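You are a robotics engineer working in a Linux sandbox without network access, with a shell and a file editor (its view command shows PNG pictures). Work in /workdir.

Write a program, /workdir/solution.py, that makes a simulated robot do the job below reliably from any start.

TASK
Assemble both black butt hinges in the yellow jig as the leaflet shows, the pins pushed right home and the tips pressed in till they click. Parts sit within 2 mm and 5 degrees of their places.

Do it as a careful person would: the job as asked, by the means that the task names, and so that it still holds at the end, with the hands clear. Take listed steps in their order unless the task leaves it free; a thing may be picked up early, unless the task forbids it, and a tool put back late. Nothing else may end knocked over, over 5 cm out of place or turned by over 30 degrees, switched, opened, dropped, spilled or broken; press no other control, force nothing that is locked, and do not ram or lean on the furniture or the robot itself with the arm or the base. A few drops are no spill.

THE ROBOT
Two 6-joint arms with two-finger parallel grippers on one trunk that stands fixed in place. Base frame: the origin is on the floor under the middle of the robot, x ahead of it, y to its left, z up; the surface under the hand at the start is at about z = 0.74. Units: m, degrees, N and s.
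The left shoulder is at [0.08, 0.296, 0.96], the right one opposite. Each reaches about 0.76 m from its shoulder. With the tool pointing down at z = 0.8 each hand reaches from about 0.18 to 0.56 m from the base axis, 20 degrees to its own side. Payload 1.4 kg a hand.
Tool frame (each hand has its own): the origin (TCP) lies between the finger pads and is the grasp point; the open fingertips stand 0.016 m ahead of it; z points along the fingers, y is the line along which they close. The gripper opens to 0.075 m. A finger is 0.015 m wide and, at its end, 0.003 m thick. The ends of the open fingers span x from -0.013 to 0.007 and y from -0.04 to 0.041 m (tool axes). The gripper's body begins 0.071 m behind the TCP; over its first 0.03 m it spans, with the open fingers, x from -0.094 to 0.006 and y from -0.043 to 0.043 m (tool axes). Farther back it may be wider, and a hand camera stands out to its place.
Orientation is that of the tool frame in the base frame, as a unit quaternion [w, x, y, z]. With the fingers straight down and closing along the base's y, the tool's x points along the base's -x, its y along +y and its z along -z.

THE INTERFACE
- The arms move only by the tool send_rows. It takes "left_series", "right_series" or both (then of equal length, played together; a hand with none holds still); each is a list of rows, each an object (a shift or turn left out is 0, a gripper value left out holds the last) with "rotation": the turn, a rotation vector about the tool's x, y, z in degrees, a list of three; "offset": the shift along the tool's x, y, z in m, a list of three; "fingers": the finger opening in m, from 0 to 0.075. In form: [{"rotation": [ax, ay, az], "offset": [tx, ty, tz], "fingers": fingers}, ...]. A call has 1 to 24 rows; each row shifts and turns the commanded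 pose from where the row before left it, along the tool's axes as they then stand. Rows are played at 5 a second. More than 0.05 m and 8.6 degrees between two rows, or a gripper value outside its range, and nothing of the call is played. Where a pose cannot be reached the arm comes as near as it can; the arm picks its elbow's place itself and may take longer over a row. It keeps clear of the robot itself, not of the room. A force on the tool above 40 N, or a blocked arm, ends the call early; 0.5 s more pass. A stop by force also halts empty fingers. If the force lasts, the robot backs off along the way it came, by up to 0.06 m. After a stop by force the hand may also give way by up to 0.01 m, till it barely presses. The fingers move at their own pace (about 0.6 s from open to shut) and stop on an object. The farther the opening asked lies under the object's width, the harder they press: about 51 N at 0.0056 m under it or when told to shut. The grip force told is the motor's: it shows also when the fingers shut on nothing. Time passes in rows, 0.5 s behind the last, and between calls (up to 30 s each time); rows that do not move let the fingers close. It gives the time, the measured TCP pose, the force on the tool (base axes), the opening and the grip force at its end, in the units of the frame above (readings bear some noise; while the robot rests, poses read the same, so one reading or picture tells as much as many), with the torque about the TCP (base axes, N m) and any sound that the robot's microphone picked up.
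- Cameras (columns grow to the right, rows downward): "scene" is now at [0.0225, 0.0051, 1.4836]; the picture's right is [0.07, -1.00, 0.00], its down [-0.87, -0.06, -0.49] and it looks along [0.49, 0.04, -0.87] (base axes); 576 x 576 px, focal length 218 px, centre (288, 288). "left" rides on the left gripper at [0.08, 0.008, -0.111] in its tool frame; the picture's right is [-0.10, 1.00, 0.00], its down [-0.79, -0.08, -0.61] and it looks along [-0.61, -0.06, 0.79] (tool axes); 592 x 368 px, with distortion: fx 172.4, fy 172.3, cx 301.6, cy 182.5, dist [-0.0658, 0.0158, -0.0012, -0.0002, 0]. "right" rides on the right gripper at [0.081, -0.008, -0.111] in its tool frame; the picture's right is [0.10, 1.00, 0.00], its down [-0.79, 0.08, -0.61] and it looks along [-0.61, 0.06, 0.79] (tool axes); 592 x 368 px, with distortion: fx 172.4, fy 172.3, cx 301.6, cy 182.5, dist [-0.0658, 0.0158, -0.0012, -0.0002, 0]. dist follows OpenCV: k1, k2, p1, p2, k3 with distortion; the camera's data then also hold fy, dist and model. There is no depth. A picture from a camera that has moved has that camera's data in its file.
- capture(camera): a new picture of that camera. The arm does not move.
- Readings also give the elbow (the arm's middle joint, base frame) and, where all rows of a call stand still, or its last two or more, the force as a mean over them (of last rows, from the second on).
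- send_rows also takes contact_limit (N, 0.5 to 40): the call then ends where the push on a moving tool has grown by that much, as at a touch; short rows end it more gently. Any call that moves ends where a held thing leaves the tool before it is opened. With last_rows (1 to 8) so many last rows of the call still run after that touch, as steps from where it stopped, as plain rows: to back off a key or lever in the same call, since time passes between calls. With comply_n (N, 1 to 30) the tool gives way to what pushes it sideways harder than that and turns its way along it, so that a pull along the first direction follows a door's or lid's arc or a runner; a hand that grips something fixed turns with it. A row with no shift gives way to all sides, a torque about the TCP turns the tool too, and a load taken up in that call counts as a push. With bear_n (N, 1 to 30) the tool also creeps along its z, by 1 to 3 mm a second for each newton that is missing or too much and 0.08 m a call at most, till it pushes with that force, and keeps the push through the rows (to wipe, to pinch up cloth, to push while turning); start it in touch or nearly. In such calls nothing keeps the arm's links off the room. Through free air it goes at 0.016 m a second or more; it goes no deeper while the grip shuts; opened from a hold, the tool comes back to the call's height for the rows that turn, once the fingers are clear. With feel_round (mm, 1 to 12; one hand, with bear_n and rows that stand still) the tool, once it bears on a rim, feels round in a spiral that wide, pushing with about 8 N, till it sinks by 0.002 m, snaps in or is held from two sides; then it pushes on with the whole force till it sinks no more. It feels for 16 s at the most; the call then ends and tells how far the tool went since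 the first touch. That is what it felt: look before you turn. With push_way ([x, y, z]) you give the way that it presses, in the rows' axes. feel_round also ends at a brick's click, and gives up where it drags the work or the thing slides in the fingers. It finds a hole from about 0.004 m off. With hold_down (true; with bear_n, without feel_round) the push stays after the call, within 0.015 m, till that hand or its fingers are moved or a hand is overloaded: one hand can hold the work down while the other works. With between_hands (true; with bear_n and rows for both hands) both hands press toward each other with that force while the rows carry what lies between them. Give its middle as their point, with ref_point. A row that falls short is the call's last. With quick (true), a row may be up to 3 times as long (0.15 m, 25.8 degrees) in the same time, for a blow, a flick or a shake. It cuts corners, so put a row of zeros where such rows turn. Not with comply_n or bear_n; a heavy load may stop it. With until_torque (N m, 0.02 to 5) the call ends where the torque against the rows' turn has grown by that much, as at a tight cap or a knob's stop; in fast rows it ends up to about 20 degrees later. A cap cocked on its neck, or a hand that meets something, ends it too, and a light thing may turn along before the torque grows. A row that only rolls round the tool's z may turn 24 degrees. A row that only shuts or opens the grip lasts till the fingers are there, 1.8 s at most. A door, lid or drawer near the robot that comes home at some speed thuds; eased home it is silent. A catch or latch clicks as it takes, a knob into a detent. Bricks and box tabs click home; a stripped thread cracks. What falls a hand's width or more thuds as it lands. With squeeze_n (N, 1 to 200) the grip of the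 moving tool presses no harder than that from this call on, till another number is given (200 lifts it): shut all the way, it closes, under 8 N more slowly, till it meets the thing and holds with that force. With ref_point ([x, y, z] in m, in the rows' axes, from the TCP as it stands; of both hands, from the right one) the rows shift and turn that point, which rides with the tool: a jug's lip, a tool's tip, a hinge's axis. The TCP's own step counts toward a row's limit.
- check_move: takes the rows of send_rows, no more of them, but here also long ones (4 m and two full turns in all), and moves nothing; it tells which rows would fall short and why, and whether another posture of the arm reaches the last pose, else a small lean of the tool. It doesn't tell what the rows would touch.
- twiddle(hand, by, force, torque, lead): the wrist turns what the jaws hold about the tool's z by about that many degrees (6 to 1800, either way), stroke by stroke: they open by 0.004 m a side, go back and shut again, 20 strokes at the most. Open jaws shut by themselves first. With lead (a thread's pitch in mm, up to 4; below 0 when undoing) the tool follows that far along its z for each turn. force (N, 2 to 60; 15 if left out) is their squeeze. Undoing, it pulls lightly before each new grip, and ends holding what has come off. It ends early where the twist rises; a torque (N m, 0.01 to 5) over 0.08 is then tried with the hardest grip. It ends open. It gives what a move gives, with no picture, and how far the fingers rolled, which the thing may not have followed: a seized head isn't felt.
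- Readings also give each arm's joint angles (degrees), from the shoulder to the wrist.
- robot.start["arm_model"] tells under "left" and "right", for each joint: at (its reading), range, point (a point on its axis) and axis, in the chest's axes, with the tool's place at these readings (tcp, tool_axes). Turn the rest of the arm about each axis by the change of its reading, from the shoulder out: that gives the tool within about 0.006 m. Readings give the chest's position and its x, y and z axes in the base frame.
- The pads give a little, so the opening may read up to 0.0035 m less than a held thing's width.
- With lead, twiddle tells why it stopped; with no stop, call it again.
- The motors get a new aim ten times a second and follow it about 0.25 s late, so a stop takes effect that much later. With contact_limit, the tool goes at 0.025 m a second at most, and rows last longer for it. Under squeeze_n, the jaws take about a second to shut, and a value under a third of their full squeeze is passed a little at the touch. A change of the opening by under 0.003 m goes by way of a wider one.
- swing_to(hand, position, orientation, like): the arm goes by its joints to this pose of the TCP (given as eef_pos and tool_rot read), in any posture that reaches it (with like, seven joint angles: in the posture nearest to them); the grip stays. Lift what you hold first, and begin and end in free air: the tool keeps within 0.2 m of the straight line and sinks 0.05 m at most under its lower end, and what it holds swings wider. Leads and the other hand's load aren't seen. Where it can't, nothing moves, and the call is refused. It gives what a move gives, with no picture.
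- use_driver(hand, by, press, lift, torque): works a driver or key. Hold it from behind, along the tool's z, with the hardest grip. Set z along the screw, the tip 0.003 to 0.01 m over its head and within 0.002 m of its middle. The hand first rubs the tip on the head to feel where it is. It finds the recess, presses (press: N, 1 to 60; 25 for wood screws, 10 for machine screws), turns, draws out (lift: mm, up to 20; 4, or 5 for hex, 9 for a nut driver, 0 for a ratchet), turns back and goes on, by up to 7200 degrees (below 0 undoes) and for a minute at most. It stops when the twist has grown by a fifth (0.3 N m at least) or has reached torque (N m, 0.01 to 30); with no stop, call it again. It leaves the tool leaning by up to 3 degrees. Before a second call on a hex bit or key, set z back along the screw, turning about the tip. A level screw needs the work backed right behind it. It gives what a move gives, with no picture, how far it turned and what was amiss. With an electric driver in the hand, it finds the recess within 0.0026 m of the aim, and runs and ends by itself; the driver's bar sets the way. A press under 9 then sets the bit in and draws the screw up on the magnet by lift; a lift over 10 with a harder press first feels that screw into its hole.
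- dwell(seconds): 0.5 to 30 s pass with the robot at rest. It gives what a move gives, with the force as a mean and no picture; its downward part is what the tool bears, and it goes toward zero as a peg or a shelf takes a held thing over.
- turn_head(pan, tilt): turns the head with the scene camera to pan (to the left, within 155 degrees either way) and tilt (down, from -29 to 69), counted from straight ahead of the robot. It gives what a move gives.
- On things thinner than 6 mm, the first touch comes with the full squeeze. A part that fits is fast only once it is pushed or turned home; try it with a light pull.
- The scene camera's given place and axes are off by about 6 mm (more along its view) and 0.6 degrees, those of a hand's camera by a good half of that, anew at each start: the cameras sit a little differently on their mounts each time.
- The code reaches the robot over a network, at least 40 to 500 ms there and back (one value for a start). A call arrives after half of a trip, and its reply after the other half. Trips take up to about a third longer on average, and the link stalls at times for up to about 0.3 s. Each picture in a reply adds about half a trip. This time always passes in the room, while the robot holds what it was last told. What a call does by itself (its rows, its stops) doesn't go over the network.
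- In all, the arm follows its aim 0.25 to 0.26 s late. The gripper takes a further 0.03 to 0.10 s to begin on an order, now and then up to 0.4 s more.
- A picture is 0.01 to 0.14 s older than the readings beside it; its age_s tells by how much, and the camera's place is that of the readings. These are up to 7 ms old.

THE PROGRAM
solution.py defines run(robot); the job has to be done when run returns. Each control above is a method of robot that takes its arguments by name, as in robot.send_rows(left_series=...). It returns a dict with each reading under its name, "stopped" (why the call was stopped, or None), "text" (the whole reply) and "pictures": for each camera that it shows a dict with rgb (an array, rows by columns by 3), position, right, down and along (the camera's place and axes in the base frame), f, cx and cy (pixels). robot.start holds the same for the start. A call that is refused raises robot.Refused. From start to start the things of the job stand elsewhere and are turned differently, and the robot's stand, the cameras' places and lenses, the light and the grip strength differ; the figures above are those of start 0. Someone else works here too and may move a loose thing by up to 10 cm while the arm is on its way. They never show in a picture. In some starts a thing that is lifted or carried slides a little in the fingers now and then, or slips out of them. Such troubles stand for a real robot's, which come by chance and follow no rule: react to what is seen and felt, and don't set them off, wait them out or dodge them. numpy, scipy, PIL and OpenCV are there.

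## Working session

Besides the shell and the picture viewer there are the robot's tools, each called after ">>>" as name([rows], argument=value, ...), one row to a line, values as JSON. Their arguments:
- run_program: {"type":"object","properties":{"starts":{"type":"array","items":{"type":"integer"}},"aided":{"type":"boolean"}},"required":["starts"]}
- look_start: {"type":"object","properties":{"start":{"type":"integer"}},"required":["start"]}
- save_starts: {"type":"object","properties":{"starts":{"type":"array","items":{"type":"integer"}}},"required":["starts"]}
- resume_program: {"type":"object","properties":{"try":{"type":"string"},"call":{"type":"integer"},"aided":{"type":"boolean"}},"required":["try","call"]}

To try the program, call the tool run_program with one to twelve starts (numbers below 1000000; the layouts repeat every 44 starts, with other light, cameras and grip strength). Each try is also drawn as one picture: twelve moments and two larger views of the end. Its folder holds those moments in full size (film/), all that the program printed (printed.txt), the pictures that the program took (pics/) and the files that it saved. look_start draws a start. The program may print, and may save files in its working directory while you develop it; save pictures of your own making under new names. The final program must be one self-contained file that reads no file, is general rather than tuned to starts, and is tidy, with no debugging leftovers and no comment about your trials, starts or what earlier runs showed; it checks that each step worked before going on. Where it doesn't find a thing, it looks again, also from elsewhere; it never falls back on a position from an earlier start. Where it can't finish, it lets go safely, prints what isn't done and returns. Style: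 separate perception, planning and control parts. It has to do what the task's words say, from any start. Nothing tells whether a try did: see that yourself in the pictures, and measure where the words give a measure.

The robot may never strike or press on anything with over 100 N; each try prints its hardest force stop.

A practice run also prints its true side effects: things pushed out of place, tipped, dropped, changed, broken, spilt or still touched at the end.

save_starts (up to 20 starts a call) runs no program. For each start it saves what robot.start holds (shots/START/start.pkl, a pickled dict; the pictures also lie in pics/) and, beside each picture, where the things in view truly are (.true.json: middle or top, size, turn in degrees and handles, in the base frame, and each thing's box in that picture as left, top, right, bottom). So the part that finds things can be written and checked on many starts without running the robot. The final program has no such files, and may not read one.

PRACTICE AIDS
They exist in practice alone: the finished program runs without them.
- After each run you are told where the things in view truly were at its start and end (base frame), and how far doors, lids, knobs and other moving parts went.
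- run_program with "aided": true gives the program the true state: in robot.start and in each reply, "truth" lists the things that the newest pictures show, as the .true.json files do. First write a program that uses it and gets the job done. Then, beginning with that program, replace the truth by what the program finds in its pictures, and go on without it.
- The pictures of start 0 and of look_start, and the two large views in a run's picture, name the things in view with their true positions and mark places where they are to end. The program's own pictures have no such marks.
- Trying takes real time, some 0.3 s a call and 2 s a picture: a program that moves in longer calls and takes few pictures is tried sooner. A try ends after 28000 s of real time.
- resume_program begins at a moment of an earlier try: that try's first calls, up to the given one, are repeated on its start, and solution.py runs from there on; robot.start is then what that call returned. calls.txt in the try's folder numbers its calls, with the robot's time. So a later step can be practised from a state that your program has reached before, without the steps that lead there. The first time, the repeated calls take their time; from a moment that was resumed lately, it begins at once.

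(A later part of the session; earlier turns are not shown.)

```bash
cd /workdir && cat src/e_plan.py src/f_control.py
```

```text
# ======================================================================================
# Planning: the arm's kinematics and its errors
# ======================================================================================

class Kinematics:
    """The six moving joints of one arm, from the robot's own arm model."""

    def __init__(self, start, side):
        model = start["arm_model"][side]
        self.moving = [i for i, (low, high) in enumerate(model["range"]) if high > low]
        chest = pose(start["chest position"], np.array(start["chest axes"]).T)
        self.home = np.radians(model["at"])[self.moving]
        self.limits = np.radians(model["range"])[self.moving]
        self.points = apply(chest, np.array(model["point"])[self.moving])
        self.axes = unit(np.array(model["axis"])[self.moving]) @ chest[:3, :3].T
        self.tool = chest @ pose(model["tcp"], Rotation.from_matrix(np.array(model["tool_axes"]).T).as_matrix())

    def forward(self, angles):
        """The tool's pose, and its twist for each joint's turn."""
        turn, shift = np.eye(3), np.zeros(3)
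        axes, points = np.empty((6, 3)), np.empty((6, 3))
        for i in range(6):
            axes[i], points[i] = turn @ self.axes[i], turn @ self.points[i] + shift
            turn = turn @ rot(self.axes[i] * (angles[i] - self.home[i]))
            shift = points[i] - turn @ self.points[i]
        tool = pose(shift, turn) @ self.tool
        return tool, np.vstack([np.cross(axes, tool[:3, 3] - points).T, axes.T])

    def solve(self, goal, angles):
        """Joint angles for a pose, sought from the given ones; None where it is out of reach."""
        scale = np.array([1, 1, 1, 0.2, 0.2, 0.2])
        for _ in range(25):
            tool, jacobian = self.forward(angles)
            miss = np.r_[goal[:3, 3] - tool[:3, 3], cv2.Rodrigues(goal[:3, :3] @ tool[:3, :3].T)[0].ravel()] * scale
            if np.linalg.norm(miss) < 3e-5:
                return angles
            jacobian = jacobian * scale[:, None]
            step = np.linalg.solve(jacobian.T @ jacobian + 2e-5 * np.eye(6), jacobian.T @ miss)
            angles = np.clip(angles + step * min(1, 0.4 / np.abs(step).max()), *self.limits.T)
        return None

    def strain(self, goal):
        """Zero for a pose in easy reach, one or more near a joint's end, infinite out of reach."""
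        angles = self.solve(goal, np.radians([0, 35, 80, 45, 90, 0]))
        if angles is None:
            return np.inf
        room = np.minimum(angles - self.limits[:, 0], self.limits[:, 1] - angles)
        if angles[2] > np.pi / 2:
            room[2] += 40 * DEG
        return float(np.sum(np.maximum((np.radians([16, 16, 65, 16, 16, 14]) - room)
                                       / np.radians([8, 8, 22, 8, 8, 6]), 0) ** 2))


class ArmError:
    """Learns from the pictures how the true tool pose differs from the reading (a Gaussian process).

    The difference is a sum of joint offsets, the joints' play, an error common to the whole
    table, and a rest that changes slowly with the posture.
    """

    OFFSETS = np.radians([1.2, 1.2, 1.2, 2.0, 2.0, 3.0])
    PLAY = np.radians([0.2, 0.1, 0.1, 0.15, 0.25, 0.3])
    COMMON = spread(np.array([7, 7, 2]), np.array([0.3, 0.3, 1.0])) ** 2
    REST = spread(3, 0.7) ** 2

    def __init__(self, kinematics):
        self.kinematics, self.states, self.errors, self.noises = kinematics, [], [], []
        self.precision = np.zeros((0, 0))

    def state(self, angles, travel):
        return angles, travel, self.kinematics.forward(angles)[1]

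    def kernel(self, a, b):
        joints = self.OFFSETS ** 2 + self.PLAY ** 2 * np.exp(-np.abs(a[1] - b[1]) / (0.5 * DEG))
        near = np.exp(-0.5 * np.sum((a[0] - b[0]) ** 2) / (25 * DEG) ** 2)
        return (a[2] * joints) @ b[2].T + self.COMMON + near * self.REST

    def learn(self, angles, travel, error, covariance):
        self.states.append(self.state(angles, travel))
        self.errors.append(error)
        self.noises.append(covariance + spread(0.1, 0.05) ** 2)
        self.precision = np.linalg.inv(np.block([[self.kernel(a, b) + (noise if a is b else 0) for b in self.states]
                                                 for a, noise in zip(self.states, self.noises)]))

    def predict(self, angles, travel):
        """The expected error and its covariance."""
        here = self.state(angles, travel)
        if not self.states:
            return np.zeros(6), self.kernel(here, here)
        cross = np.hstack([self.kernel(here, state) for state in self.states])
        gain = cross @ self.precision
        return gain @ np.concatenate(self.errors), self.kernel(here, here) - gain @ cross.T


# ======================================================================================
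# Planning: grips and viewpoints
# ======================================================================================

DOWN = np.diag([-1.0, 1.0, -1.0])


def astride(side, lean, slant):
    """The tool's axes for fingers that close across a hinge's axis, with the camera outward.

    The fingers lean away from the robot, about that axis, and slant toward the robot's middle;
    both lengthen the reach.
    """
    return rot(-lean * Y) @ rot(-side * slant * X) @ rot(-side * np.pi / 2 * Z) @ DOWN


def grip_on(side, along, depth, lean, slant):
    """The tool's pose in a part's axes: the pads meet the axis at y = along and reach depth beyond it."""
    axes = astride(side, 0, slant)
    pad = (FINGER_OUTLINE * [1, 0, 1] @ axes.T)[:, 1:]
    lowest = np.argmin(pad[:, 1])
    level = pad[lowest, 1] + depth
    ends = [np.interp(level, edge[:, 1], edge[:, 0]) for edge in (pad[lowest::-1], pad[lowest:])]
    return pose(axes=rot(-lean * Y)) @ pose((0, along - np.mean(ends), -level), axes)


def handles(name, side):
    """Where a part can be held, best first: the place along its axis, and the greatest depth."""
    if name in LEAVES:
        return [(side * k * KNUCKLE_PITCH, 5.5 * MM) for k in ((0, 2, -2) if name == LEAF3 else (1, -1))]
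    return np.array([(-8, 9), (-7.5, 4.5)] if name == PIN else [(11.5, 9), (9.5, 4.5)]) * MM


def grip_for(name, side, handle, lean, slant):
    """Leaves are held by a knuckle, as deep as the plate allows; pins and tips by the head."""
    along, depth = handle
    if name in LEAVES:
        rise = np.sin(lean) * (1 if name == LEAF3 else -1)
        room = KNUCKLE_RADIUS - PLATE_THICKNESS + min(KNUCKLE_RADIUS * rise, (KNUCKLE_RADIUS + 2.8 * MM) * rise)
        depth = min(room / np.cos(lean), depth)
    return grip_on(side, along, depth, lean, slant)


STRADDLE = 22 * MM          # the fingers' opening on the way to and from a part
HAND_POINTS = np.concatenate([zoom(solid.corners.reshape(2, 2, 2, 3), (5, 3, 1, 1), order=1).reshape(-1, 3) for solid in
                              hand_shape(STRADDLE) + [box((55, 105), (-25, 25), (-135, -90), HIDDEN)]])


def has_room(tool, obstacles):
    points = apply(tool, HAND_POINTS)
    return points[:, 2].min() > TABLE_Z and all(body.distances(points).min() > -0.7 * MM for body in obstacles)


def tipped(seat, angle):
    """A two-knuckle leaf's pose with its outer edge on the seat and its knuckles raised."""
    edge = apply(seat, SHAPES[LEAF2][0].corners.min(axis=0))
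    return turned_about(seat, edge, -angle * seat[:3, 1])


def transfer_cost(name, slant, first, second):
    """How awkward it is to take a part with one lean and to bring it with another."""
    turn, cost = second - first, (first ** 2 + second ** 2) / (60 * DEG) ** 2
    if name == LEAF3:
        return np.inf if turn else cost + (slant / (45 * DEG)) ** 2 + ((first - 12 * DEG) / (22 * DEG)) ** 4
    if name == LEAF2:
        return np.inf if turn < 0 else (cost + (slant / (35 * DEG)) ** 2 + (max(first, 0) / (9 * DEG)) ** 4
                                        + (turn / (16 * DEG)) ** 2)
    return cost + ((slant - 28 * DEG) / (20 * DEG)) ** 2


def plan_transfer(kinematics, sides, part, seat, obstacles):
    """The grip for taking a part, and the part's pose for bringing it to a seat; None where there is none.

    A pin or tip may be turned about its axis on the way, and a two-knuckle leaf may arrive
    tipped, where the seat needs a greater lean than the grip can have.
    """
    leans = np.arange(-16, 36, 4) * DEG
    for side in sides:
        for handle in handles(part.name, side):
            plans = []
            for slant in np.arange(0, 41, 5) * DEG:
                grips = [grip_for(part.name, side, handle, lean, slant) for lean in leans]
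                taking = [kinematics.strain(part.pose @ grip) for grip in grips]
                bringing = [kinematics.strain(seat @ grip) for grip in grips]
                for first, second in itertools.product(range(len(leans)), repeat=2):
                    cost = taking[first] + bringing[second] + transfer_cost(part.name, slant, leans[first], leans[second])
                    if cost < 12:
                        plans.append((cost, grips[first], leans[second] - leans[first]))
            for _, grip, turn in sorted(plans, key=lambda plan: plan[0]):
                arrival = tipped(seat, turn) if part.name == LEAF2 else seat @ pose(axes=rot(-turn * Y))
                if has_room(part.pose @ grip, obstacles) and has_room(arrival @ grip, obstacles):
                    return grip, arrival
    return None


def easiest(kinematics, choices):
    """Of (cost, pose) pairs, the pose with the least cost and strain together."""
    cost, tool = min(((cost + kinematics.strain(tool), tool) for cost, tool in choices), key=lambda pair: pair[0])
    if cost > 12:
        raise Trouble("a place is out of the arm's reach")
    return tool


LEANS = np.arange(0, 41, 5) * DEG


def overhead(kinematics, point, distance):
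    """A tool pose from which the hand's camera looks down on a point, with the fingers beyond it."""
    bearing = np.arctan2(*(point - kinematics.points[0])[1::-1])
    return easiest(kinematics, ((lean, pose(point, rot(bearing * Z) @ rot(-lean * Y) @ DOWN)
                                 @ pose((-0.045, 0, 0.11 - distance))) for lean in LEANS))


def close_view(kinematics, side, seat, distance):
    """A tool pose from which the hand's camera looks along a hinge and down on a seat."""
    return easiest(kinematics, (((lean / (45 * DEG)) ** 2 + (slant / (40 * DEG)) ** 2,
                                 seat @ pose(axes=astride(side, lean, slant)) @ pose((-0.05, 0, 0.11 - distance)))
                                for lean, slant in itertools.product(LEANS, repeat=2)))


def plan_push(kinematics, side, seat):
    """The tool's pose with the fingers' slanted edges against a head that is home, and where they touch."""
    def against(lean, slant):
        upper, lower = FINGER_OUTLINE[:2] * [1, 0, 1] @ astride(side, 0, slant).T
        touch = lower + (upper - lower) * 5 * MM / (upper - lower)[2]
        return seat @ pose(axes=rot(-lean * Y)) @ pose(side * HEAD_LENGTH * Y - touch, astride(side, 0, slant))

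    tool = easiest(kinematics, (((lean / (45 * DEG)) ** 2 + ((slant - 32 * DEG) / (15 * DEG)) ** 2, against(lean, slant))
                                for lean, slant in itertools.product(LEANS, LEANS[3:])))
    return tool, apply(inverse(tool) @ seat, side * HEAD_LENGTH * Y)


# ======================================================================================
# Control: one arm
# ======================================================================================

OPEN = 0.075
JOINT_STIFFNESS = np.array([80, 80, 80, 10, 10, 10])      # N m per radian


class Arm:
    """Moves are given in true poses; the arm turns them into commands for its soft joints."""

    def __init__(self, robot, name):
        self.robot, self.name, self.side = robot, name, 1 if name == "left" else -1
        self.kinematics = Kinematics(robot.start, name)
        self.error = ArmError(self.kinematics)
        self.angles, self.travel = self.kinematics.home, np.zeros(6)
        self.note(robot.start)
        self.command = self.reading
        self.lead = np.zeros(6)     # how far the command lies from the reading in free air
        self.mount = None           # the camera's pose in the tool frame
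        self.held = None            # the part in the fingers
        self.hold = None            # its pose in the tool frame
        self.clicks = 0             # how many snaps were heard during this arm's moves

    def note(self, reply):
        w, x, y, z = reply[f"{self.name}_tool_rot"]
        self.reading = pose(reply[f"{self.name}_eef_pos"], Rotation.from_quat([x, y, z, w]).as_matrix())
        angles = np.radians(reply[f"{self.name}_joint angles"])[self.kinematics.moving]
        self.travel = self.travel + np.abs(angles - self.angles)
        self.angles, self.reply = angles, reply
        self.gap = reply[f"{self.name}_finger_gap"]
        self.force = np.array(reply[f"{self.name}_force"])

    @property
    def tool(self):
        """The best guess of the true tool pose."""
        return twisted(self.reading, self.error.predict(self.angles, self.travel)[0])

    def reading_at(self, goal):
        """What the arm would read at a true pose."""
        reading, angles = twisted(goal, twist_between(self.tool, self.reading)), self.angles
        for _ in range(2):
            angles = self.kinematics.solve(reading, angles)
            if angles is None:
                raise Trouble(f"a pose is out of the {self.name} arm's reach")
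            travel = self.travel + np.abs(angles - self.angles)
            reading = twisted(goal, -self.error.predict(angles, travel)[0])
        return reading

    def call(self, control, **arguments):
        try:
            self.note(getattr(self.robot, control)(**arguments))
        except self.robot.Refused as refusal:
            self.command = self.reading
            raise Trouble(f"the {self.name} arm refused a move: {refusal}") from refusal
        self.clicks += any(sound in str(self.reply.get("heard")) for sound in ("snap", "click"))
        if self.reply["stopped"]:
            self.command = self.reading
            raise Trouble(f"the {self.name} arm {self.reply['stopped']}")
        if "out of reach" in self.reply["text"]:
            self.command = self.reading
            raise Trouble(f"the {self.name} arm fell short of a pose")

    def capture(self):
        return Picture(self.robot.capture(camera=self.name)["pictures"][self.name])

    def swing(self, goal):
        x, y, z, w = Rotation.from_matrix(goal[:3, :3]).as_quat()
        self.call("swing_to", hand=self.name, position=goal[:3, 3].tolist(), orientation=[float(v) for v in (w, x, y, z)])
        self.command = goal

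    def play(self, commands, step=25 * MM, fingers=None):
        """Leads the command along straight lines, by at most step a row."""
        rows = []
        for command in commands:
            twist = twist_between(self.command, command)
            count = int(max(np.linalg.norm(twist[:3]) / step, np.linalg.norm(twist[3:]) / (7 * DEG))) + 1
            for _ in range(count):
                following = twisted(self.command, twist / count)
                change, self.command = inverse(self.command) @ following, following
                rows.append({"offset": change[:3, 3].tolist(), "rotation": (rot_vector(change[:3, :3]) / DEG).tolist()})
        if fingers is not None:
            rows[0]["fingers"] = float(fingers)
        for first in range(0, len(rows), 24):
            self.call("send_rows", **{f"{self.name}_series": rows[first:first + 24]})

    def move(self, *goals, **options):
        """Goes through true poses."""
        self.play([twisted(self.reading_at(goal), self.lead) for goal in goals], **options)

    def settle(self, goal, within=1.0, tries=5, point=(0, 0, 0)):
        """Corrects the command till a point of the tool rests within so many mm of its true goal."""
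        for _ in range(tries):
            lead = twist_between(self.reading, self.command)
            if np.linalg.norm(lead[:3]) > 20 * MM:
                self.play([self.reading], step=5 * MM)
                raise Trouble(f"something is in the {self.name} hand's way")
            tool = self.tool
            miss = twist_between(tool, goal)
            if (np.all(np.abs(apply(goal, point) - apply(tool, point)) < np.multiply(within, MM))
                    and np.abs(miss[3:]).max() < max(np.min(within), 0.8) * DEG):
                self.lead = (self.lead + lead) / 2
                return True
            self.play([twisted(self.command, 0.7 * miss)], step=5 * MM)
        return False

    def reach(self, goal, within=1.0, tries=5, point=(0, 0, 0), **options):
        self.move(goal, **options)
        return self.settle(goal, within, tries, point)

    def fingers(self, gap):
        self.play([self.command], fingers=gap)

    def short(self, goal, way):
        """How far the tool still has to go along a way."""
        return (goal[:3, 3] - self.tool[:3, 3]) @ way

    def feed(self, goal, way, till, slack, steer):
        """Follows a line to till short of its goal; False where the tool falls behind by the slack."""
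        lag = 0.0
        while (short := self.short(goal, way)) > till:
            stride = min(slack / 3, short - till + 1.5 * MM)
            aside = twist_between(self.tool, shifted(goal, -short * way))
            self.play([twisted(self.command, steer * aside + np.r_[stride * way, 0, 0, 0])], step=3 * MM)
            lag += stride - (short - self.short(goal, way))
            if lag > slack:
                return False
        return True

    def push(self, force, point):
        """Leads the command on, so that the joints exert that much more force at a point of the tool."""
        tool, jacobian = self.kinematics.forward(self.angles)
        torques = jacobian.T @ np.r_[force, np.cross(tool[:3, :3] @ point, force)]
        angles = self.kinematics.solve(self.command, self.angles)
        if angles is None:
            raise Trouble(f"the {self.name} arm cannot push any harder there")
        before, after = (self.kinematics.forward(angles + share * torques / JOINT_STIFFNESS)[0] for share in (0, 1))
        self.play([twisted(self.command, twist_between(before, after))], step=5 * MM)
```

```bash
cd /workdir && cat src/g_job.py
```

```text
# ======================================================================================
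# The job: what lies where
# ======================================================================================

ORDER = (LEAF3, LEAF2, PIN, TIP)
ATTEMPTS = 7
CLEAR_Z = TABLE_Z + 52 * MM         # nothing on the table but the leaflet stands this high
HOME_GAP = 0.9 * MM                 # a head that is home stands out by less than this


class Hinge:
    """A nest of the jig, the parts that were put in, and the names of those found to sit well."""

    def __init__(self, label, place):
        self.label, self.place, self.parts, self.checked = label, place, {}, set()

    def seat(self, name):
        """Where a part belongs; pin and tip go by the three-knuckle leaf as it lies."""
        if name in LEAVES:
            return self.place
        return self.parts[LEAF3].pose @ pose((-1 if name == PIN else 1) * HINGE_HALF_LENGTH * Y)


class Bench:
    """What is known of the table, kept up to date from the pictures."""

    def __init__(self, fixtures):
        self.fixtures, self.loose = fixtures, []
        self.lost = {}              # for a kind of part, where one of them went astray
        self.hinges = [Hinge(label, fixtures[JIG].pose @ pose(nest)) for label, nest in zip(("far", "near"), NESTS)]
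        self.leaflet = Body("leaflet", LEAFLET_SPACE, fixtures[JIG].pose)

    def scene(self):
        return [*self.fixtures.values(), *self.loose, *(part for hinge in self.hinges for part in hinge.parts.values())]

    def obstacles(self, part):
        return [self.leaflet, *(body for body in self.scene() if body is not part)]

    def slots(self, name):
        return [self.fixtures[HOLDERS[name]].pose @ pose(np.array(slot) * MM) for slot in SLOTS[name]]

    def in_slot(self, part):
        return any(np.abs(part.corners() - part.at(slot).corners()).max() < 25 * MM for slot in self.slots(part.name))

    def free_slot(self, part):
        others = [other.centre() for other in self.loose if other is not part]
        return max(self.slots(part.name), key=lambda slot: min(
            [np.linalg.norm(part.at(slot).centre() - other) for other in others], default=1))

    def give_up(self, hinge, name):
        """A part is not in its place after all, and has to be looked for."""
        self.lost[name] = hinge.parts.pop(name).centre()
        hinge.checked.discard(name)

    def look(self, arm, unknowns=()):
        """Takes a picture, and finds in it the tool's true pose, the held part's and those of the unknowns."""
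        picture, tool = arm.capture(), arm.tool
        root = np.linalg.cholesky(arm.error.predict(arm.angles, arm.travel)[1] + spread(0.7, 0.4) ** 2)
        anchor = min(self.fixtures.values(), key=lambda body: body.distances(tool[None, :3, 3])[0])
        held = [arm.held] if arm.held else []
        scene = [body for body in self.scene() if np.linalg.norm(body.pose[:3, 3] - tool[:3, 3]) < 0.42] + held
        hand, views = Body("hand", hand_shape(arm.gap, 1.0), tool), []
        for doubt in (1, 2, 3.5):
            moving = [copy.copy(unknown) for unknown in unknowns]
            for part in held:
                part.pose = tool @ arm.hold
                moving.append(in_hand(part, tool, doubt))
            view = View(picture, Unknown(hand.at(tool), doubt * root), arm.mount, scene, moving).fit([anchor])
            anchored = view.support(anchor) if view.size(anchor) > 20 else 1
            holding = view.support(arm.held) if arm.held else 1
            if anchored > 0.45:
                views.append((2 * anchored + holding - 0.05 * doubt, view))
            if anchored > 0.62 and holding > 0.75:
                break
        if not views:
            raise Trouble(f"the {anchor.name} is not where the {arm.name} camera should see it")
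        view = max(views, key=lambda pair: pair[0])[1]
        view.update()
        tool = view.carrier.body.pose
        arm.error.learn(arm.angles, arm.travel, twist_between(arm.reading, tool), view.covariance)
        if arm.held and view.support(arm.held) > 0.45:
            arm.hold = inverse(tool) @ arm.held.pose
        return view

    def survey(self, arm, name, point):
        """Looks down on a spot, renews the list of the loose parts around it, and gives those of that kind."""
        names = LEAVES if name in LEAVES else (name,)
        point = np.array([min(point[0], self.fixtures[JIG].pose[0, 3] + 30 * MM), point[1], TABLE_Z + 22 * MM])
        travel(arm, overhead(arm.kinematics, point, 0.24), fingers=OPEN)
        self.loose = [part for part in self.loose
                      if part.name not in names or np.abs(part.centre() - point).max() > 0.26]
        found = [part for part in find_parts(self.look(arm), names, point)
                 if self.leaflet.distances(part.centre()[None])[0] > -20 * MM]
        self.loose += found
        return [part for part in found if part.name == name]


def raised(arm, tool):
    """The pose lifted, where needed, till the fingers and what they hold clear all on the table."""
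    points = apply(tool, np.concatenate([solid.corners for solid in hand_shape(arm.gap)[:4]]))
    if arm.held:
        points = np.r_[points, arm.held.at(tool @ arm.hold).corners()]
    return shifted(tool, max(CLEAR_Z - points[:, 2].min(), 0) * Z)


def travel(arm, goal, **options):
    """Goes up, then across to over the goal."""
    above = raised(arm, arm.tool)
    if above[2, 3] > arm.tool[2, 3] + 4 * MM:
        arm.reach(above, within=5, step=12 * MM)
    arm.reach(raised(arm, goal), within=4, **options)


def backed(tool, distance):
    return tool @ pose(-distance * Z)


# ======================================================================================
# The job: finding, taking and putting down
# ======================================================================================

def sightings(bench, arm, name):
    """Yields loose parts of a kind, looking from one spot after another; one that went astray comes first."""
    holder = bench.fixtures[HOLDERS[name]].pose[:3, 3]
    around = np.array([(0, 0, 0), (-0.03, 0.09, 0), (-0.03, -0.09, 0), (-0.12, 0, 0), (0.08, 0, 0)])
    left = sum(name not in hinge.parts for hinge in bench.hinges)
    spots = [(spot, False) for spot in holder + around]
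    if name in bench.lost:
        spots = [(spot, True) for spot in bench.lost[name] + around] + spots
    for spot, strays_only in spots:
        try:
            parts = bench.survey(arm, name, spot)
        except Trouble as trouble:
            print(f"{name}: {trouble}")
            continue
        if strays_only and len(parts) < left:
            parts = [part for part in parts if not bench.in_slot(part)]
        yield from sorted(parts, key=lambda part: (bench.in_slot(part),
                                                   np.linalg.norm(part.centre() - bench.fixtures[JIG].pose[:3, 3])))


def fetch(bench, arm, name, seat):
    """Takes a part for a seat, and gives the pose in which it is to arrive.

    A part that cannot be gripped as the seat needs is first laid in a slot of its holder.
    """
    for _ in range(3):
        for part in sightings(bench, arm, name):
            obstacles = bench.obstacles(part)
            if plan := plan_transfer(arm.kinematics, [arm.side], part, seat, obstacles):
                take(bench, arm, part, plan[0])
                return plan[1]
            if plan := plan_transfer(arm.kinematics, [arm.side, -arm.side], part, bench.free_slot(part), obstacles):
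                take(bench, arm, part, plan[0])
                put_down(bench, arm, plan[1])
                break
            print(f"{name}: no grip reaches the one at {part.centre().round(3)}")
        else:
            break
    raise Trouble(f"no {name} can be taken")


def take(bench, arm, part, grip):
    """Grips a loose part and lifts it."""
    bench.lost[part.name] = part.centre()
    travel(arm, backed(part.pose @ grip, 22 * MM), fingers=STRADDLE)
    for distance, slack, within in ((22, 3.0, 2.0), (4, 1.0, 1.3), (0, 1.0, (1.5, 1.2, 0.6))):
        if bench.look(arm, [lying(part, slack, slack)]).support(part) < 0.4:
            raise Trouble(f"the {part.name} is not where it was")
        arm.reach(backed(part.pose @ grip, distance * MM), within, tries=6, step=8 * MM)
    arm.fingers(0.0)
    if not 8 * MM < arm.gap < 15 * MM:
        raise Trouble(f"the fingers did not close on the {part.name}")
    hold = inverse(arm.tool) @ part.pose
    hold[1, 3] = 0
    hold[:3, :3] = rot(np.cross(hold[:3, 1], unit(hold[:3, 1] * [1, 0, 1]))) @ hold[:3, :3]
    bench.loose.remove(part)
    del bench.lost[part.name]
    arm.held, arm.hold = part, hold
    arm.reach(raised(arm, arm.tool), within=5, step=10 * MM)
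    bench.look(arm)


def let_go(arm):
    """Opens the fingers and draws them back along their own length."""
    arm.held = None
    arm.fingers(STRADDLE)
    arm.reach(backed(arm.tool, 22 * MM), within=4, step=8 * MM)


def put_down(bench, arm, place):
    """Lays the held part in a slot of its holder."""
    for height in (30 * MM, 10 * MM):
        travel(arm, shifted(place, height * Z) @ inverse(arm.hold))
        bench.look(arm)
        arm.reach(shifted(place, 10 * MM * Z) @ inverse(arm.hold), step=8 * MM)
    arm.feed(place @ inverse(arm.hold), -Z, 0.5 * MM, 12 * MM, 0.4)
    arm.held.pose = place
    bench.loose.append(arm.held)
    let_go(arm)


def free_hand(bench, arm):
    """After a trouble: puts back what the hand still holds, or notes where it was lost."""
    try:
        if arm.held and arm.gap > 1.5 * MM:
            put_down(bench, arm, bench.free_slot(arm.held))
    except Trouble as trouble:
        print(f"putting back: {trouble}")
    try:
        if arm.held:
            bench.lost[arm.held.name] = arm.held.at(arm.tool @ arm.hold).centre()
            if arm.gap > 1.5 * MM:
                arm.feed(shifted(arm.tool, (TABLE_Z - arm.tool[2, 3]) * Z), -Z, 20 * MM, 15 * MM, 0.2)
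        let_go(arm)
    except Trouble as trouble:
        print(f"letting go: {trouble}")
    arm.held = None


# ======================================================================================
# The job: putting the parts in
# ======================================================================================

LEAF_OFFSETS = [(0, 0, 0), (0, 0, 0), (0, 1.2, 0), (0, -1.2, 0), (-1.2, 0, 0), (1.2, 0, 0)]
BORE_OFFSETS = [(0, 0, 0), (0, 0, 0), (0, 0, -1.5), (0, 0, 1.5), (1.3, 0, 0), (-1.3, 0, 0), (0, 0, -3), (0, 0, 3)]


def sight(bench, arm):
    """Finds how the held part now lies in the fingers, and the fingers before the jig."""
    view, part = bench.look(arm), arm.held
    if view.support(part) < 0.45 and part.name in LEAVES:
        raise Trouble(f"the {part.name} has shifted in the fingers")
    if part.name == PIN:
        tool = view.carrier.body.pose
        arm.hold = inverse(tool) @ with_point_seen(view.picture, part, tool[:3, 1])


def approaches(bench, arm, arrival, way, clear, offsets, point=(0, 0, 0)):
    """Lines the held part up, clear short of its arrival, once for each offset; yields the tool's goal."""
    def tool_for(aim, short):
        return shifted(aim, -short * way) @ inverse(arm.hold)

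    travel(arm, tool_for(arrival, clear + 8 * MM))
    sight(bench, arm)
    for offset in offsets:
        aim = shifted(arrival, np.array(offset) * MM)
        arm.reach(tool_for(aim, clear + 5 * MM), within=1.5, step=6 * MM)
        sight(bench, arm)
        arm.reach(tool_for(aim, clear + 1 * MM), within=1 + np.abs(way), step=4 * MM)
        sight(bench, arm)
        arm.settle(tool_for(aim, clear), within=0.6 + np.abs(way), tries=10, point=apply(arm.hold, point))
        yield tool_for(aim, 0)
    raise Trouble(f"the {arm.held.name} does not go into its place")


def lay_leaf(bench, arm, hinge, arrival):
    leaf = arm.held
    off_the_wall = hinge.place[:3, 0] * (-0.6 * MM if leaf.name == LEAF3 else 0)
    for goal in approaches(bench, arm, shifted(arrival, off_the_wall), -Z, 15 * MM, LEAF_OFFSETS):
        arm.feed(goal, -Z, 0.5 * MM, 12 * MM, 0.4)
        if arm.short(goal, -Z) < 2 * MM:
            break
    leaf.pose, hinge.parts[leaf.name] = hinge.place, leaf
    let_go(arm)


def insert_pin(bench, arm, hinge, arrival):
    pin, way = arm.held, arrival[:3, 1]
    for goal in approaches(bench, arm, arrival, way, PIN_LENGTH + 2 * MM, BORE_OFFSETS, PIN_LENGTH * Y):
        if arm.feed(goal, way, PIN_LENGTH - 9 * MM, 13 * MM, 0.5):
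            break
    try:
        slide_in(arm, goal, way)
    except Trouble:
        if arm.gap > 1.5 * MM:
            hinge.checked -= set(LEAVES)
            arm.reach(shifted(goal, -(PIN_LENGTH + 10 * MM) * way), within=5, step=6 * MM)
        if arm.gap > 1.5 * MM or arm.short(goal, way) > PIN_LENGTH - 20 * MM:
            raise
    pin.pose, hinge.parts[PIN] = shifted(arrival, -(arm.short(goal, way) + 3 * MM) * way), pin
    let_go(arm)


def slide_in(arm, goal, way):
    """Feeds the pin through the knuckles, easing it a little each time that it binds."""
    for nudge in ((0, 0, 0), (0, 0, -3), (3, 0, 3), (-6, 0, 0), (3, 0, 3), (0, 0, -3)):
        arm.play([shifted(arm.command, np.array(nudge) * MM)])
        if arm.feed(goal, way, 9 * MM, 20 * MM, 0.2):
            return
        arm.play([shifted(arm.command, -20 * MM * way)], step=5 * MM)
    raise Trouble("the pin jams in the knuckles")


def insert_tip(bench, arm, hinge, arrival):
    tip, way, clicks = arm.held, -arrival[:3, 1], arm.clicks
    for goal in approaches(bench, arm, arrival, way, STEM_LENGTH + 3 * MM, BORE_OFFSETS, -STEM_LENGTH * Y):
        arm.feed(goal, way, 2 * MM, 9 * MM, 0.5)
        press(arm, way, arm.hold[:3, 3], 18, lambda: arm.clicks > clicks)
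        if arm.clicks > clicks:
            break
    tip.pose, hinge.parts[TIP] = shifted(arrival, -1 * MM * way), tip
    let_go(arm)


def press(arm, way, point, force, done):
    """Raises the push step by step up to the force, or till it is done, and takes it back; tells whether it was."""
    start = arm.command
    for _ in range(round(force / 3)):
        if done():
            break
        arm.push(3 * way, point)
    outcome = done()
    arm.play([start], step=8 * MM)
    return outcome


def push_home(bench, arm, hinge, name):
    """Pushes a pin or tip home with the edges of the nearly shut fingers, till it is seen to be."""
    part = hinge.parts[name]
    for force in (6, 12, 15):
        seat = hinge.seat(name)
        way = -arm.side * seat[:3, 1]
        goal, touch = plan_push(arm.kinematics, arm.side, seat)
        out = max((seat[:3, 3] - part.pose[:3, 3]) @ way, 0)
        travel(arm, shifted(goal, -(out + 9 * MM) * way), fingers=3 * MM)
        bench.look(arm)
        arm.reach(shifted(goal, -(out + 8 * MM) * way), within=(1, 2, 1.5), step=8 * MM)
        arm.feed(goal, way, -3 * MM, 9 * MM + out / 4, 0.6)
        nothing_there = press(arm, way, touch, force, lambda: arm.short(goal, way) < -(11 + force / 2) * MM)
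        arm.reach(shifted(goal, -(out + 7 * MM) * way), within=4, step=8 * MM)
        if nothing_there:
            bench.give_up(hinge, name)
            raise Trouble(f"the {name} is no longer in the hinge")
        if head_is_home(bench, arm, hinge, name):
            return
    raise Trouble(f"the {name} stays short of home")


# ======================================================================================
# The job: the checks
# ======================================================================================

def check_leaves(bench, arm, hinge):
    """Looks whether the leaves lie flat in the nest, from a second place if they do not seem to."""
    doubtful = [hinge.parts[name] for name in LEAVES if name in hinge.parts]
    for distance, shift in ((0.16, 0), (0.14, 25 * MM)):
        travel(arm, close_view(arm.kinematics, arm.side, hinge.place @ pose(shift * Y), distance), fingers=OPEN)
        view = bench.look(arm, [Unknown(leaf, spread(np.array([2, 1.5, 1.2]), np.array([1.5, 3, 1.5])))
                                for leaf in doubtful])
        for leaf in list(doubtful):
            off = np.abs(leaf.corners() - leaf.at(hinge.place).corners()).max(axis=0)
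            aside = np.clip(leaf.pose[:3, 3] - hinge.place[:3, 3], -1.2 * MM, 1.2 * MM) * [1, 0.6, 0]
            if view.support(leaf) > 0.6 and np.all(off < np.array([2.2, 2.0, 2.3]) * MM):
                doubtful.remove(leaf)
                hinge.checked.add(leaf.name)
            leaf.pose = shifted(hinge.place, aside)
        if not doubtful:
            return
    for leaf in doubtful:
        bench.give_up(hinge, leaf.name)
    raise Trouble(f"the {doubtful[0].name} does not lie flat in its nest")


def head_is_home(bench, arm, hinge, name):
    """Measures how far the head of a pin or tip stands out from the knuckle."""
    part, leaf = hinge.parts[name], hinge.parts[LEAF3]
    part.pose = hinge.seat(name)
    travel(arm, close_view(arm.kinematics, arm.side, part.pose, 0.135), fingers=OPEN)
    view = bench.look(arm, [lying(leaf, 0.7, 0.1)])
    seat = hinge.seat(name)
    outward = arm.side * seat[:3, 1]
    gap = head_gap(view.picture, seat[:3, 3], outward)
    part.pose = shifted(seat, max(gap, 0) * outward)
    return gap < HOME_GAP


# ======================================================================================
# The job: the order of the steps
# ======================================================================================

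class Hands:
    """The left hand serves the leaves and tips, the right the pins; only one is at the jig at a time."""

    def __init__(self, bench, left, right):
        self.bench, self.left, self.right, self.busy = bench, left, right, None

    def for_part(self, name):
        arm = self.right if name == PIN else self.left
        if self.busy is not arm:
            self.stand_by()
        self.busy = arm
        return arm

    def stand_by(self):
        if self.busy:
            rack = self.bench.fixtures[PIN_RACK if self.busy is self.right else TIP_RACK]
            travel(self.busy, overhead(self.busy.kinematics, rack.pose[:3, 3] + 22 * MM * Z, 0.24), fingers=OPEN)
        self.busy = None


def do_step(bench, arm, hinge, name):
    if name not in hinge.parts:
        arrival = fetch(bench, arm, name, hinge.seat(name))
        {PIN: insert_pin, TIP: insert_tip}.get(name, lay_leaf)(bench, arm, hinge, arrival)
    if name in LEAVES:
        check_leaves(bench, arm, hinge)
    else:
        push_home(bench, arm, hinge, name)
        hinge.checked.add(name)


def assemble(bench, hands, hinge):
    """Does the hinge's open steps in the leaflet's order, each till its check passes."""
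    failures = dict.fromkeys(ORDER, 0)
    while name := next((name for name in ORDER if name not in hinge.checked), None):
        if failures[name] == ATTEMPTS:
            return
        try:
            do_step(bench, hands.for_part(name), hinge, name)
        except Trouble as trouble:
            print(f"{hinge.label} hinge, {name}: {trouble}")
            failures[name] += 1
            free_hand(bench, hands.busy)


def inspect(bench, hands):
    """Looks again at every head, and reopens the step of one that no longer sits home."""
    for name, hinge in itertools.product((TIP, PIN), bench.hinges):
        try:
            if name in hinge.checked and not head_is_home(bench, hands.for_part(name), hinge, name):
                raise Trouble("it is no longer home")
        except Trouble as trouble:
            print(f"{hinge.label} hinge, {name}: {trouble}")
            hinge.checked.discard(name)


def get_ready(robot, arm):
    """Moves an arm out of the head's view, and calibrates its camera."""
    shots = [(Picture(robot.start["pictures"][arm.name]), arm.gap)]
    for place in ((0.27, 0.4, 0.97), (0.33, 0.44, 0.92), (0.24, 0.42, 1.0)):
        try:
            arm.swing(pose(np.multiply(place, (1, arm.side, 1)), DOWN))
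            shots.append((arm.capture(), arm.gap))
            arm.mount = calibrate(inverse(arm.reading) @ shots[-1][0].pose, shots)
            return
        except Trouble as trouble:
            print(trouble)
    raise Trouble(f"the {arm.name} arm could not be made ready")


def find_bench(robot):
    for turn in (None, (0, 55), (-15, 62), (15, 62), (0, 67)):
        if turn:
            robot.turn_head(pan=turn[0], tilt=turn[1])
        try:
            return Bench(find_fixtures(Picture(robot.capture(camera="scene")["pictures"]["scene"])))
        except Trouble as trouble:
            print(trouble)
    raise Trouble("the jig and the holders were not found")


def finish(bench, hands):
    for hinge in bench.hinges:
        assemble(bench, hands, hinge)
    if all(len(hinge.checked) == len(ORDER) for hinge in bench.hinges):
        inspect(bench, hands)
        for hinge in bench.hinges:
            assemble(bench, hands, hinge)
    undone = [f"{name} of the {hinge.label} hinge" for hinge in bench.hinges for name in ORDER if name not in hinge.checked]
    print("Not done: " + ", ".join(undone) if undone else "Both hinges are assembled.")
    hands.stand_by()


def run(robot):
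    try:
        arms = [Arm(robot, name) for name in ("left", "right")]
        for arm in arms:
            get_ready(robot, arm)
        bench = find_bench(robot)
        finish(bench, Hands(bench, *arms))
    except (Trouble, robot.Refused) as trouble:
        print(f"Stopped: {trouble}")
```

```bash
cd /workdir && cat dev/full.py dev/harness.py dev/build.py dev/relook.py dev/show.py dev/sub.py dev/heads.py; ls runs
```

```text
_run, _feed, _head_gap, _do_step, _push, _plan, _survey, _point, _for_part = run, Arm.feed, head_gap, do_step, Arm.push, plan_transfer, Bench.survey, with_point_seen, Hands.for_part
def feed(self, goal, way, till, slack, steer):
    n = self.robot.n; ok = _feed(self, goal, way, till, slack, steer)
    say(f'   feed {ok} c{n}-{self.robot.n} short {self.short(goal, way) / MM:.1f} till {till / MM:.1f} miss', fmt(twist_between(goal, self.tool) * U), 'F', fmt(self.force), 'lead', fmt(twist_between(self.reading, self.command) * U, 0))
    if not ok and self.short(goal, way) > till + 2.5 * MM: SUM.append(f'{self.short(goal, way) / MM:.0f}!')
    return ok
def push(self, force, point):
    before = self.tool; _push(self, force, point); say('   push F', fmt(self.force), 'moved', fmt(twist_between(before, self.tool) * U), self.reply.get('heard') or '')
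    if self.reply.get('heard'): SUM.append(f'{self.reply["heard"]}{abs(self.force[1]):.0f}')
def head_gap(*a):
    g = _head_gap(*a); say(f'   gap {g / MM:.2f}'); SUM.append(f'g{g / MM:.1f}'); return g
def with_point_seen(picture, pin, across):
    p = _point(picture, pin, across); say('   point', fmt((apply(p, PIN_LENGTH * Y) - apply(pin.pose, PIN_LENGTH * Y)) * 1000)); return p
def plan_transfer(kin, sides, part, seat, obstacles):
    t0 = time.process_time(); plan = _plan(kin, sides, part, seat, obstacles)
    if not plan: say('   no plan', sides); SUM.append('noplan'); return plan
    grip, arrival = plan; z = grip[:3, 2]; z2 = (inverse(seat) @ arrival @ grip)[:3, 2]
    t = f'(s{np.arcsin(abs(z[1])) / DEG:.0f} l{np.arctan2(z[0], -z[2]) / DEG:.0f}>{np.arctan2(z2[0], -z2[2]) / DEG:.0f})'
    say('   plan', t, sides, 'grip', fmt(grip[:3, 3] * 1000), f'strain {kin.strain(part.pose @ grip):.1f} {kin.strain(arrival @ grip):.1f} {time.process_time() - t0:.1f}s'); return plan
def survey(self, arm, name, point):
    t0 = time.process_time(); parts = _survey(self, arm, name, point)
    for b in parts: say('   see', b.name, fmt(b.centre() * 1000), 'yaw', round(heading(b.pose) / DEG, 1), 'tilt', round(np.arccos(min(b.pose[2, 2], 1)) / DEG, 1), self.in_slot(b), f'{time.process_time() - t0:.1f}s')
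    return parts
def for_part(self, name):
    checkpoint(self.bench, self); say(f'=== {name} c{self.left.robot.n} t={self.left.robot.t}'); SUM.append('|' + {LEAF3: '3', LEAF2: '2'}.get(name, name[0]))
    return _for_part(self, name)
_print = print
def say(*a): NOTES.append(' '.join(map(str, a)))
def print(*a):
    say('>>', *a); t = ' '.join(map(str, a))
    if 'left the tool' in t: t = 'SLIP' if not t.startswith('   !!') else '   **'
    SUM.append('<' + t[-300:].split('leaf: ')[-1].split('pin: ')[-1].split('tip: ')[-1] + '>') if not t.startswith(('   **', '   !!')) else None
Arm.feed, Arm.push, Bench.survey, Hands.for_part = feed, push, survey, for_part
@guarded
def _go(robot):
    if 'BLOB' in globals(): finish(*restore(robot, BLOB))
    else: _run(robot)
def run(robot):
    _go(robot); open('notes.txt', 'w').write('\n'.join(NOTES) + '\n'); _print(' '.join(SUM), f't={CALLS[-1][3].get("t")}')


# ---------------------------------------------------------------- dev harness
import pickle, time, traceback
LOOKS, CALLS, NOTES, SUM = [], [], [], []
U = np.array([1000] * 3 + [1 / DEG] * 3)
np.set_printoptions(suppress=True, linewidth=200)
def say(*a):
    print(*a)
def fmt(v, n=1):
    return '[' + ' '.join(f'{x:.{n}f}' for x in np.ravel(v)) + ']'
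class Spy:
    def __init__(s, robot):
        s.r = robot; s.start = robot.start; s.Refused = robot.Refused; s.n = 0; s.shot = None; s.t = 0; s.truth = None
    def __getattr__(s, name):
        def f(**k):
            r = getattr(s.r, name)(**k); s.n += 1; s.t = r.get('t', s.t)
            if name == 'capture': s.shot = r['pictures'][k['camera']]; s.truth = r.get('truth')
            CALLS.append((s.n, name, k, {a: b for a, b in r.items() if a != 'pictures'}))
            if r.get('stopped'): print(f'   !! call {s.n} stopped: {r["stopped"]}')
            for key in r:
                if 'sound' in key or 'heard' in key: print(f'   ** call {s.n} {key}: {r[key]}')
            return r
        return f
def truth_of(bench, robot, b):
    """true middle minus believed middle, both from the jig"""
    things = [t for t in robot.truth or [] if b.name in t['name']]
    if not things: return ''
    jig = bench.fixtures[JIG].pose; true_jig = np.r_[np.round((jig[:2, 3] - (0.45, 0.03)) / 0.05) * 0.05 + (0.45, 0.03), TABLE_Z]
    own = np.array({LEAF3: (19.6, 0, 0), LEAF2: (-14.6, 0, 0), PIN: (0, 38, 0), TIP: (0, 5, 0)}[b.name]) * MM
    mine = apply(inverse(jig) @ b.pose, own) + true_jig
    t = min(things, key=lambda t: np.linalg.norm(t['centre'] - mine))
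    return f" TRUE{fmt((t['centre'] - true_jig) * 1000, 0)} err{fmt((mine - t['centre']) * 1000)} tilt{t['tilt']} z{t['foot_top_z']}"
_look = Bench.look
def look(self, arm, unknowns=(), **k):
    unknowns = list(unknowns); tool0 = arm.tool; hold0 = arm.hold; t0 = time.process_time()
    cov = arm.error.predict(arm.angles, arm.travel)[1]
    before = [u.body.pose for u in unknowns]
    scene0 = [(b.name, b.pose) for b in self.scene()]
    rec = dict(arm=arm.name, tool0=tool0, cov=cov, mount=arm.mount, gap=arm.gap, reading=arm.reading, command=arm.command, angles=arm.angles, travel=arm.travel,
               scene0=scene0, held=arm.held and (arm.held.name, hold0), unknowns=[(u.body.name, u.mean, u.root, u.pivot) for u in unknowns],
               where=[f.name for f in traceback.extract_stack(limit=3)[:2] if f.name != 'sight'][-1], nloose=len(self.loose), force=arm.force)
    LOOKS.append(rec)
    try:
        view = _look(self, arm, unknowns, **k)
    finally:
        rec['shot'] = arm.robot.shot; rec['call'] = arm.robot.n
    rec['tool'] = view.carrier.body.pose; rec['scene'] = [(b.name, b.pose) for b in view.scene[:-1]]
    rec['fitted'] = [(b.name, b.pose) for b in view.outlines]; rec['post'] = view.covariance
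    s = f'L{len(LOOKS)-1} c{arm.robot.n} {rec["where"]} {arm.name[0]} surprise{fmt(twist_between(tool0, rec["tool"]) * U)} sup ' + ' '.join(f'{view.support(b):.2f}/{o.weight.sum():.0f}' for b, o in view.outlines.items())
    for u, p in zip(unknowns, before): s += f' moved{fmt(twist_between(p, u.body.pose) * U)}'
    if arm.held:
        d = twist_between(rec['tool'] @ hold0, arm.held.pose) * U; s += f' slid{fmt(d)}'
        if np.linalg.norm(d[:3]) > 2 or np.abs(d[3:]).max() > 3: SUM.append(f'slid{np.linalg.norm(d[:3]):.0f}mm{np.linalg.norm(d[3:]):.0f}d@L{len(LOOKS)-1}')
    jig = self.fixtures[JIG].pose
    for b in [u.body for u in unknowns] + ([arm.held] if arm.held else []):
        own = inverse(jig) @ b.pose
        if np.abs(own[:2, 3]).max() < 0.17:
            nest = NESTS[np.argmin(np.abs(NESTS[:, 0] - own[0, 3]))]
            s += f' injig{fmt(twist_between(pose(nest), own) * U)}'
    rec['truth'] = arm.robot.truth
    for b in ([arm.held] if arm.held else []) + [u.body for u in unknowns]:
        s += truth_of(self, arm.robot, b)
    rec['line'] = s; say(s + f' {time.process_time() - t0:.1f}s')
    return view
Bench.look = look
def state_of(bench, hands):
    arms = [hands.left, hands.right]
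    return dict(fixtures={n: b.pose for n, b in bench.fixtures.items()}, loose=[(b.name, b.pose) for b in bench.loose], lost=bench.lost,
                hinges=[({n: b.pose for n, b in h.parts.items()}, h.checked) for h in bench.hinges], busy=hands.busy and arms.index(hands.busy),
                arms=[dict(kin=a.kinematics.__dict__, err={k: v for k, v in a.error.__dict__.items() if k != 'kinematics'}, held=a.held and (a.held.name, a.held.pose),
                           rest={k: v for k, v in a.__dict__.items() if k not in ('robot', 'kinematics', 'error', 'held', 'reply')}) for a in arms])
STATES = {}
def checkpoint(bench, hands):
    n = hands.left.robot.n; STATES[str(n)] = pickle.dumps(state_of(bench, hands))
def restore(robot, blob):
    st = pickle.loads(blob); bench = Bench({n: body_of(n, p) for n, p in st['fixtures'].items()})
    bench.loose = [body_of(*b) for b in st['loose']]; bench.lost = st['lost']; arms = []
    for h, (parts, checked) in zip(bench.hinges, st['hinges']): h.parts = {n: body_of(n, p) for n, p in parts.items()}; h.checked = checked
    for d in st['arms']:
        a = Arm.__new__(Arm); a.__dict__.update(d['rest']); a.robot = robot; a.__dict__.setdefault('lead', np.zeros(6))
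        a.kinematics = Kinematics.__new__(Kinematics); a.kinematics.__dict__.update(d['kin'])
        a.error = ArmError(a.kinematics); a.error.__dict__.update(d['err']); a.held = d['held'] and body_of(*d['held']); arms.append(a)
    hands = Hands(bench, *arms); hands.busy = None if st['busy'] is None else arms[st['busy']]
    return bench, hands
def guarded(body):
    def run(robot):
        try:
            body(Spy(robot))
        except Exception:
            print(traceback.format_exc()[-1200:])
        finally:
            pickle.dump(dict(looks=LOOKS, calls=CALLS, states=STATES, notes=NOTES), open('log.pkl', 'wb'))
    return run
# usage: build.py [experiment.py [run_dir checkpoint]] | final
import sys, base64, zlib; sys.path.insert(0,'/workdir/dev')
from lib import *
s=source()
if sys.argv[1]!='final':
    s+=open('/workdir/dev/harness.py').read()
    if len(sys.argv)>2:
        blob=pickle.load(open(sys.argv[2]+'/log.pkl','rb'))['states'][sys.argv[3]]
        st=pickle.loads(blob)
        s+='\nimport base64, zlib\nBLOB=zlib.decompress(base64.b64decode(%r))\n'%base64.b64encode(zlib.compress(blob)).decode()
    s+='\n'+open(sys.argv[1]).read()
open('/workdir/solution.py','w').write(s); compile(s,'solution.py','exec'); print(len(s))
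# replays logged looks with the present src
import sys; sys.path.insert(0,'/workdir/dev')
from lib import *
G=load_src(); globals().update({k:v for k,v in G.items() if k[:2]!='__'})
class FakeErr:
    def __init__(s,cov): s.cov=cov
    def predict(s,*a): return np.zeros(6),s.cov
    def learn(s,*a): pass
class FakeArm:
    def __init__(s,r,tool=None):
        s.name=r['arm']; s.side=1 if s.name=='left' else -1; s.r=r; s.tool=r['tool0'] if tool is None else tool; s.error=FakeErr(r['cov']); s.angles=s.travel=None; s.reading=r['reading']; s.gap=r['gap']; s.mount=r['mount']
        s.held=r['held'] and body_of(r['held'][0],pose()); s.hold=r['held'] and r['held'][1]
    def capture(s): return Picture(s.r['shot'])
def bench_of(r):
    bodies=[body_of(*b) for b in r['scene0']]
    b=Bench({x.name:x for x in bodies[:4]}); b.loose=bodies[4:]
    return b
def relook(r,tool=None):
    b=bench_of(r); arm=FakeArm(r,tool); un=[]
    for n,mean,root,pivot in r['unknowns']:
        body=min((x for x in b.scene() if x.name==n),key=lambda x:np.linalg.norm(x.pose[:3,3]-mean[:3,3])); body.pose=mean; un.append(Unknown(body,root,pivot))
    return b.look(arm,un),b,arm
def looks(run): return pickle.load(open(glob.glob(f'/workdir/runs/{run}*')[0]+'/log.pkl','rb'))['looks']
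def fmt(v,n=1): return '['+' '.join(f'{x:.{n}f}' for x in np.ravel(v))+']'
# usage: show.py run_dir scale looks... [-c x0,y0,x1,y1] [-n]: overlays of fitted looks
import sys; sys.path.insert(0,'/workdir/dev')
from lib import *
globals().update({k:v for k,v in load_src(PARTS[:4]).items() if k[:2]!='__'})
a=sys.argv[1:]; crop=None; bare='-n' in a
if bare: a.remove('-n')
if '-c' in a: i=a.index('-c'); crop=tuple(map(int,a[i+1].split(','))); a=a[:i]+a[i+2:]
d=glob.glob(f'/workdir/runs/{a[0]}*')[0]
L=pickle.load(open(d+'/log.pkl','rb'))['looks']; ims=[]
for i in map(int,a[2:]):
    r=L[i]; p=Picture(r['shot']); tool=r.get('tool',r['tool0']); p.pose=tool@r['mount']
    scene=[body_of(*b) for b in r.get('scene',r['scene0'])]+[Body('hand',hand_shape(r['gap'],1.),tool)]
    outs=[Outline(p,body_of(*b),scene) for b in r.get('fitted',r['scene0'])]
    for o in outs: o.match(p,2)
    ims.append(label(overlay(p,[] if bare else outs,float(a[1]),crop or ((0,0,592,250) if bare else None)),f"L{i} {r['where']}"))
tile(ims)
def sub(path, old, new):
    path='/workdir/'+path; s=open(path).read(); assert s.count(old)==1,(path,old[:80],s.count(old)); open(path,'w').write(s.replace(old,new))
def replace_def(path, start, new, end=None):
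    """replace from the line starting with `start` up to the next def/class/comment at the same or lower indent"""
    path='/workdir/'+path; L=open(path).read().split('\n')
    i=[k for k,l in enumerate(L) if l.startswith(start)]; assert len(i)==1,(start,i); i=i[0]
    ind=len(start)-len(start.lstrip()); j=i+1
    while j<len(L) and (not L[j].strip() or len(L[j])-len(L[j].lstrip())>ind): j+=1
    while not L[j-1].strip(): j-=1
    if not new.strip():
        while j<len(L) and not L[j].strip(): j+=1
        L[i:j]=[]
    else: L[i:j]=new.strip('\n').split('\n')
    open(path,'w').write('\n'.join(L))
# usage: heads.py run looks... : zoomed crops about the hinge end
import sys; sys.path.insert(0,'/workdir/dev')
from relook import *
ims=[]
for spec in sys.argv[1:]:
    run,ids=spec.split(':'); L=looks(run)
    for i in map(int,ids.split(',')):
        r=L[i]; p=Picture(r['shot']); p.pose=r['tool']@r['mount']
        jig=r['scene0'][0][1]; side=1 if r['arm']=='left' else -1
        seats=[apply(jig,n+side*0.05*Y) for n in NESTS]; seat=min(seats,key=lambda s:abs(s[0]-r['unknowns'][0][1][0,3]))
        c=p.project(seat+side*0.005*Y).round().astype(int); S=7
        im=np.asarray(r['shot']['rgb'])[c[1]-25:c[1]+25,c[0]-25:c[0]+25][:,:,::-1]
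        im=cv2.resize(im,None,fx=S,fy=S,interpolation=cv2.INTER_CUBIC).copy()
        for k in (0,16.5):
            ring=np.array([seat+side*k*MM*jig[:3,1]+rot(a*jig[:3,1])@Z*0.0064 for a in np.linspace(-1.5,1.5,9)])
            for q in p.project(ring): cv2.circle(im,tuple(np.round((q-c+25+0.5)*S-0.5).astype(int)),1,(255,0,0),-1)
        v=p.pose[:3,3]-seat
        ims.append(label(im[::-1,::-1].copy(),f'L{i} phi{np.degrees(np.arctan2(side*v[1],v[2])):.0f} d{np.linalg.norm(v)*1000:.0f}'))
tile(ims)
002_start1
005_start0
006_start0
007_start34
008_start0
009_start13
010_start0
011_start0
012_start0
013_start0
014_start0
015_start0
016_start0
017_start0
017_start1
018_start0
018_start1
019_start0
```

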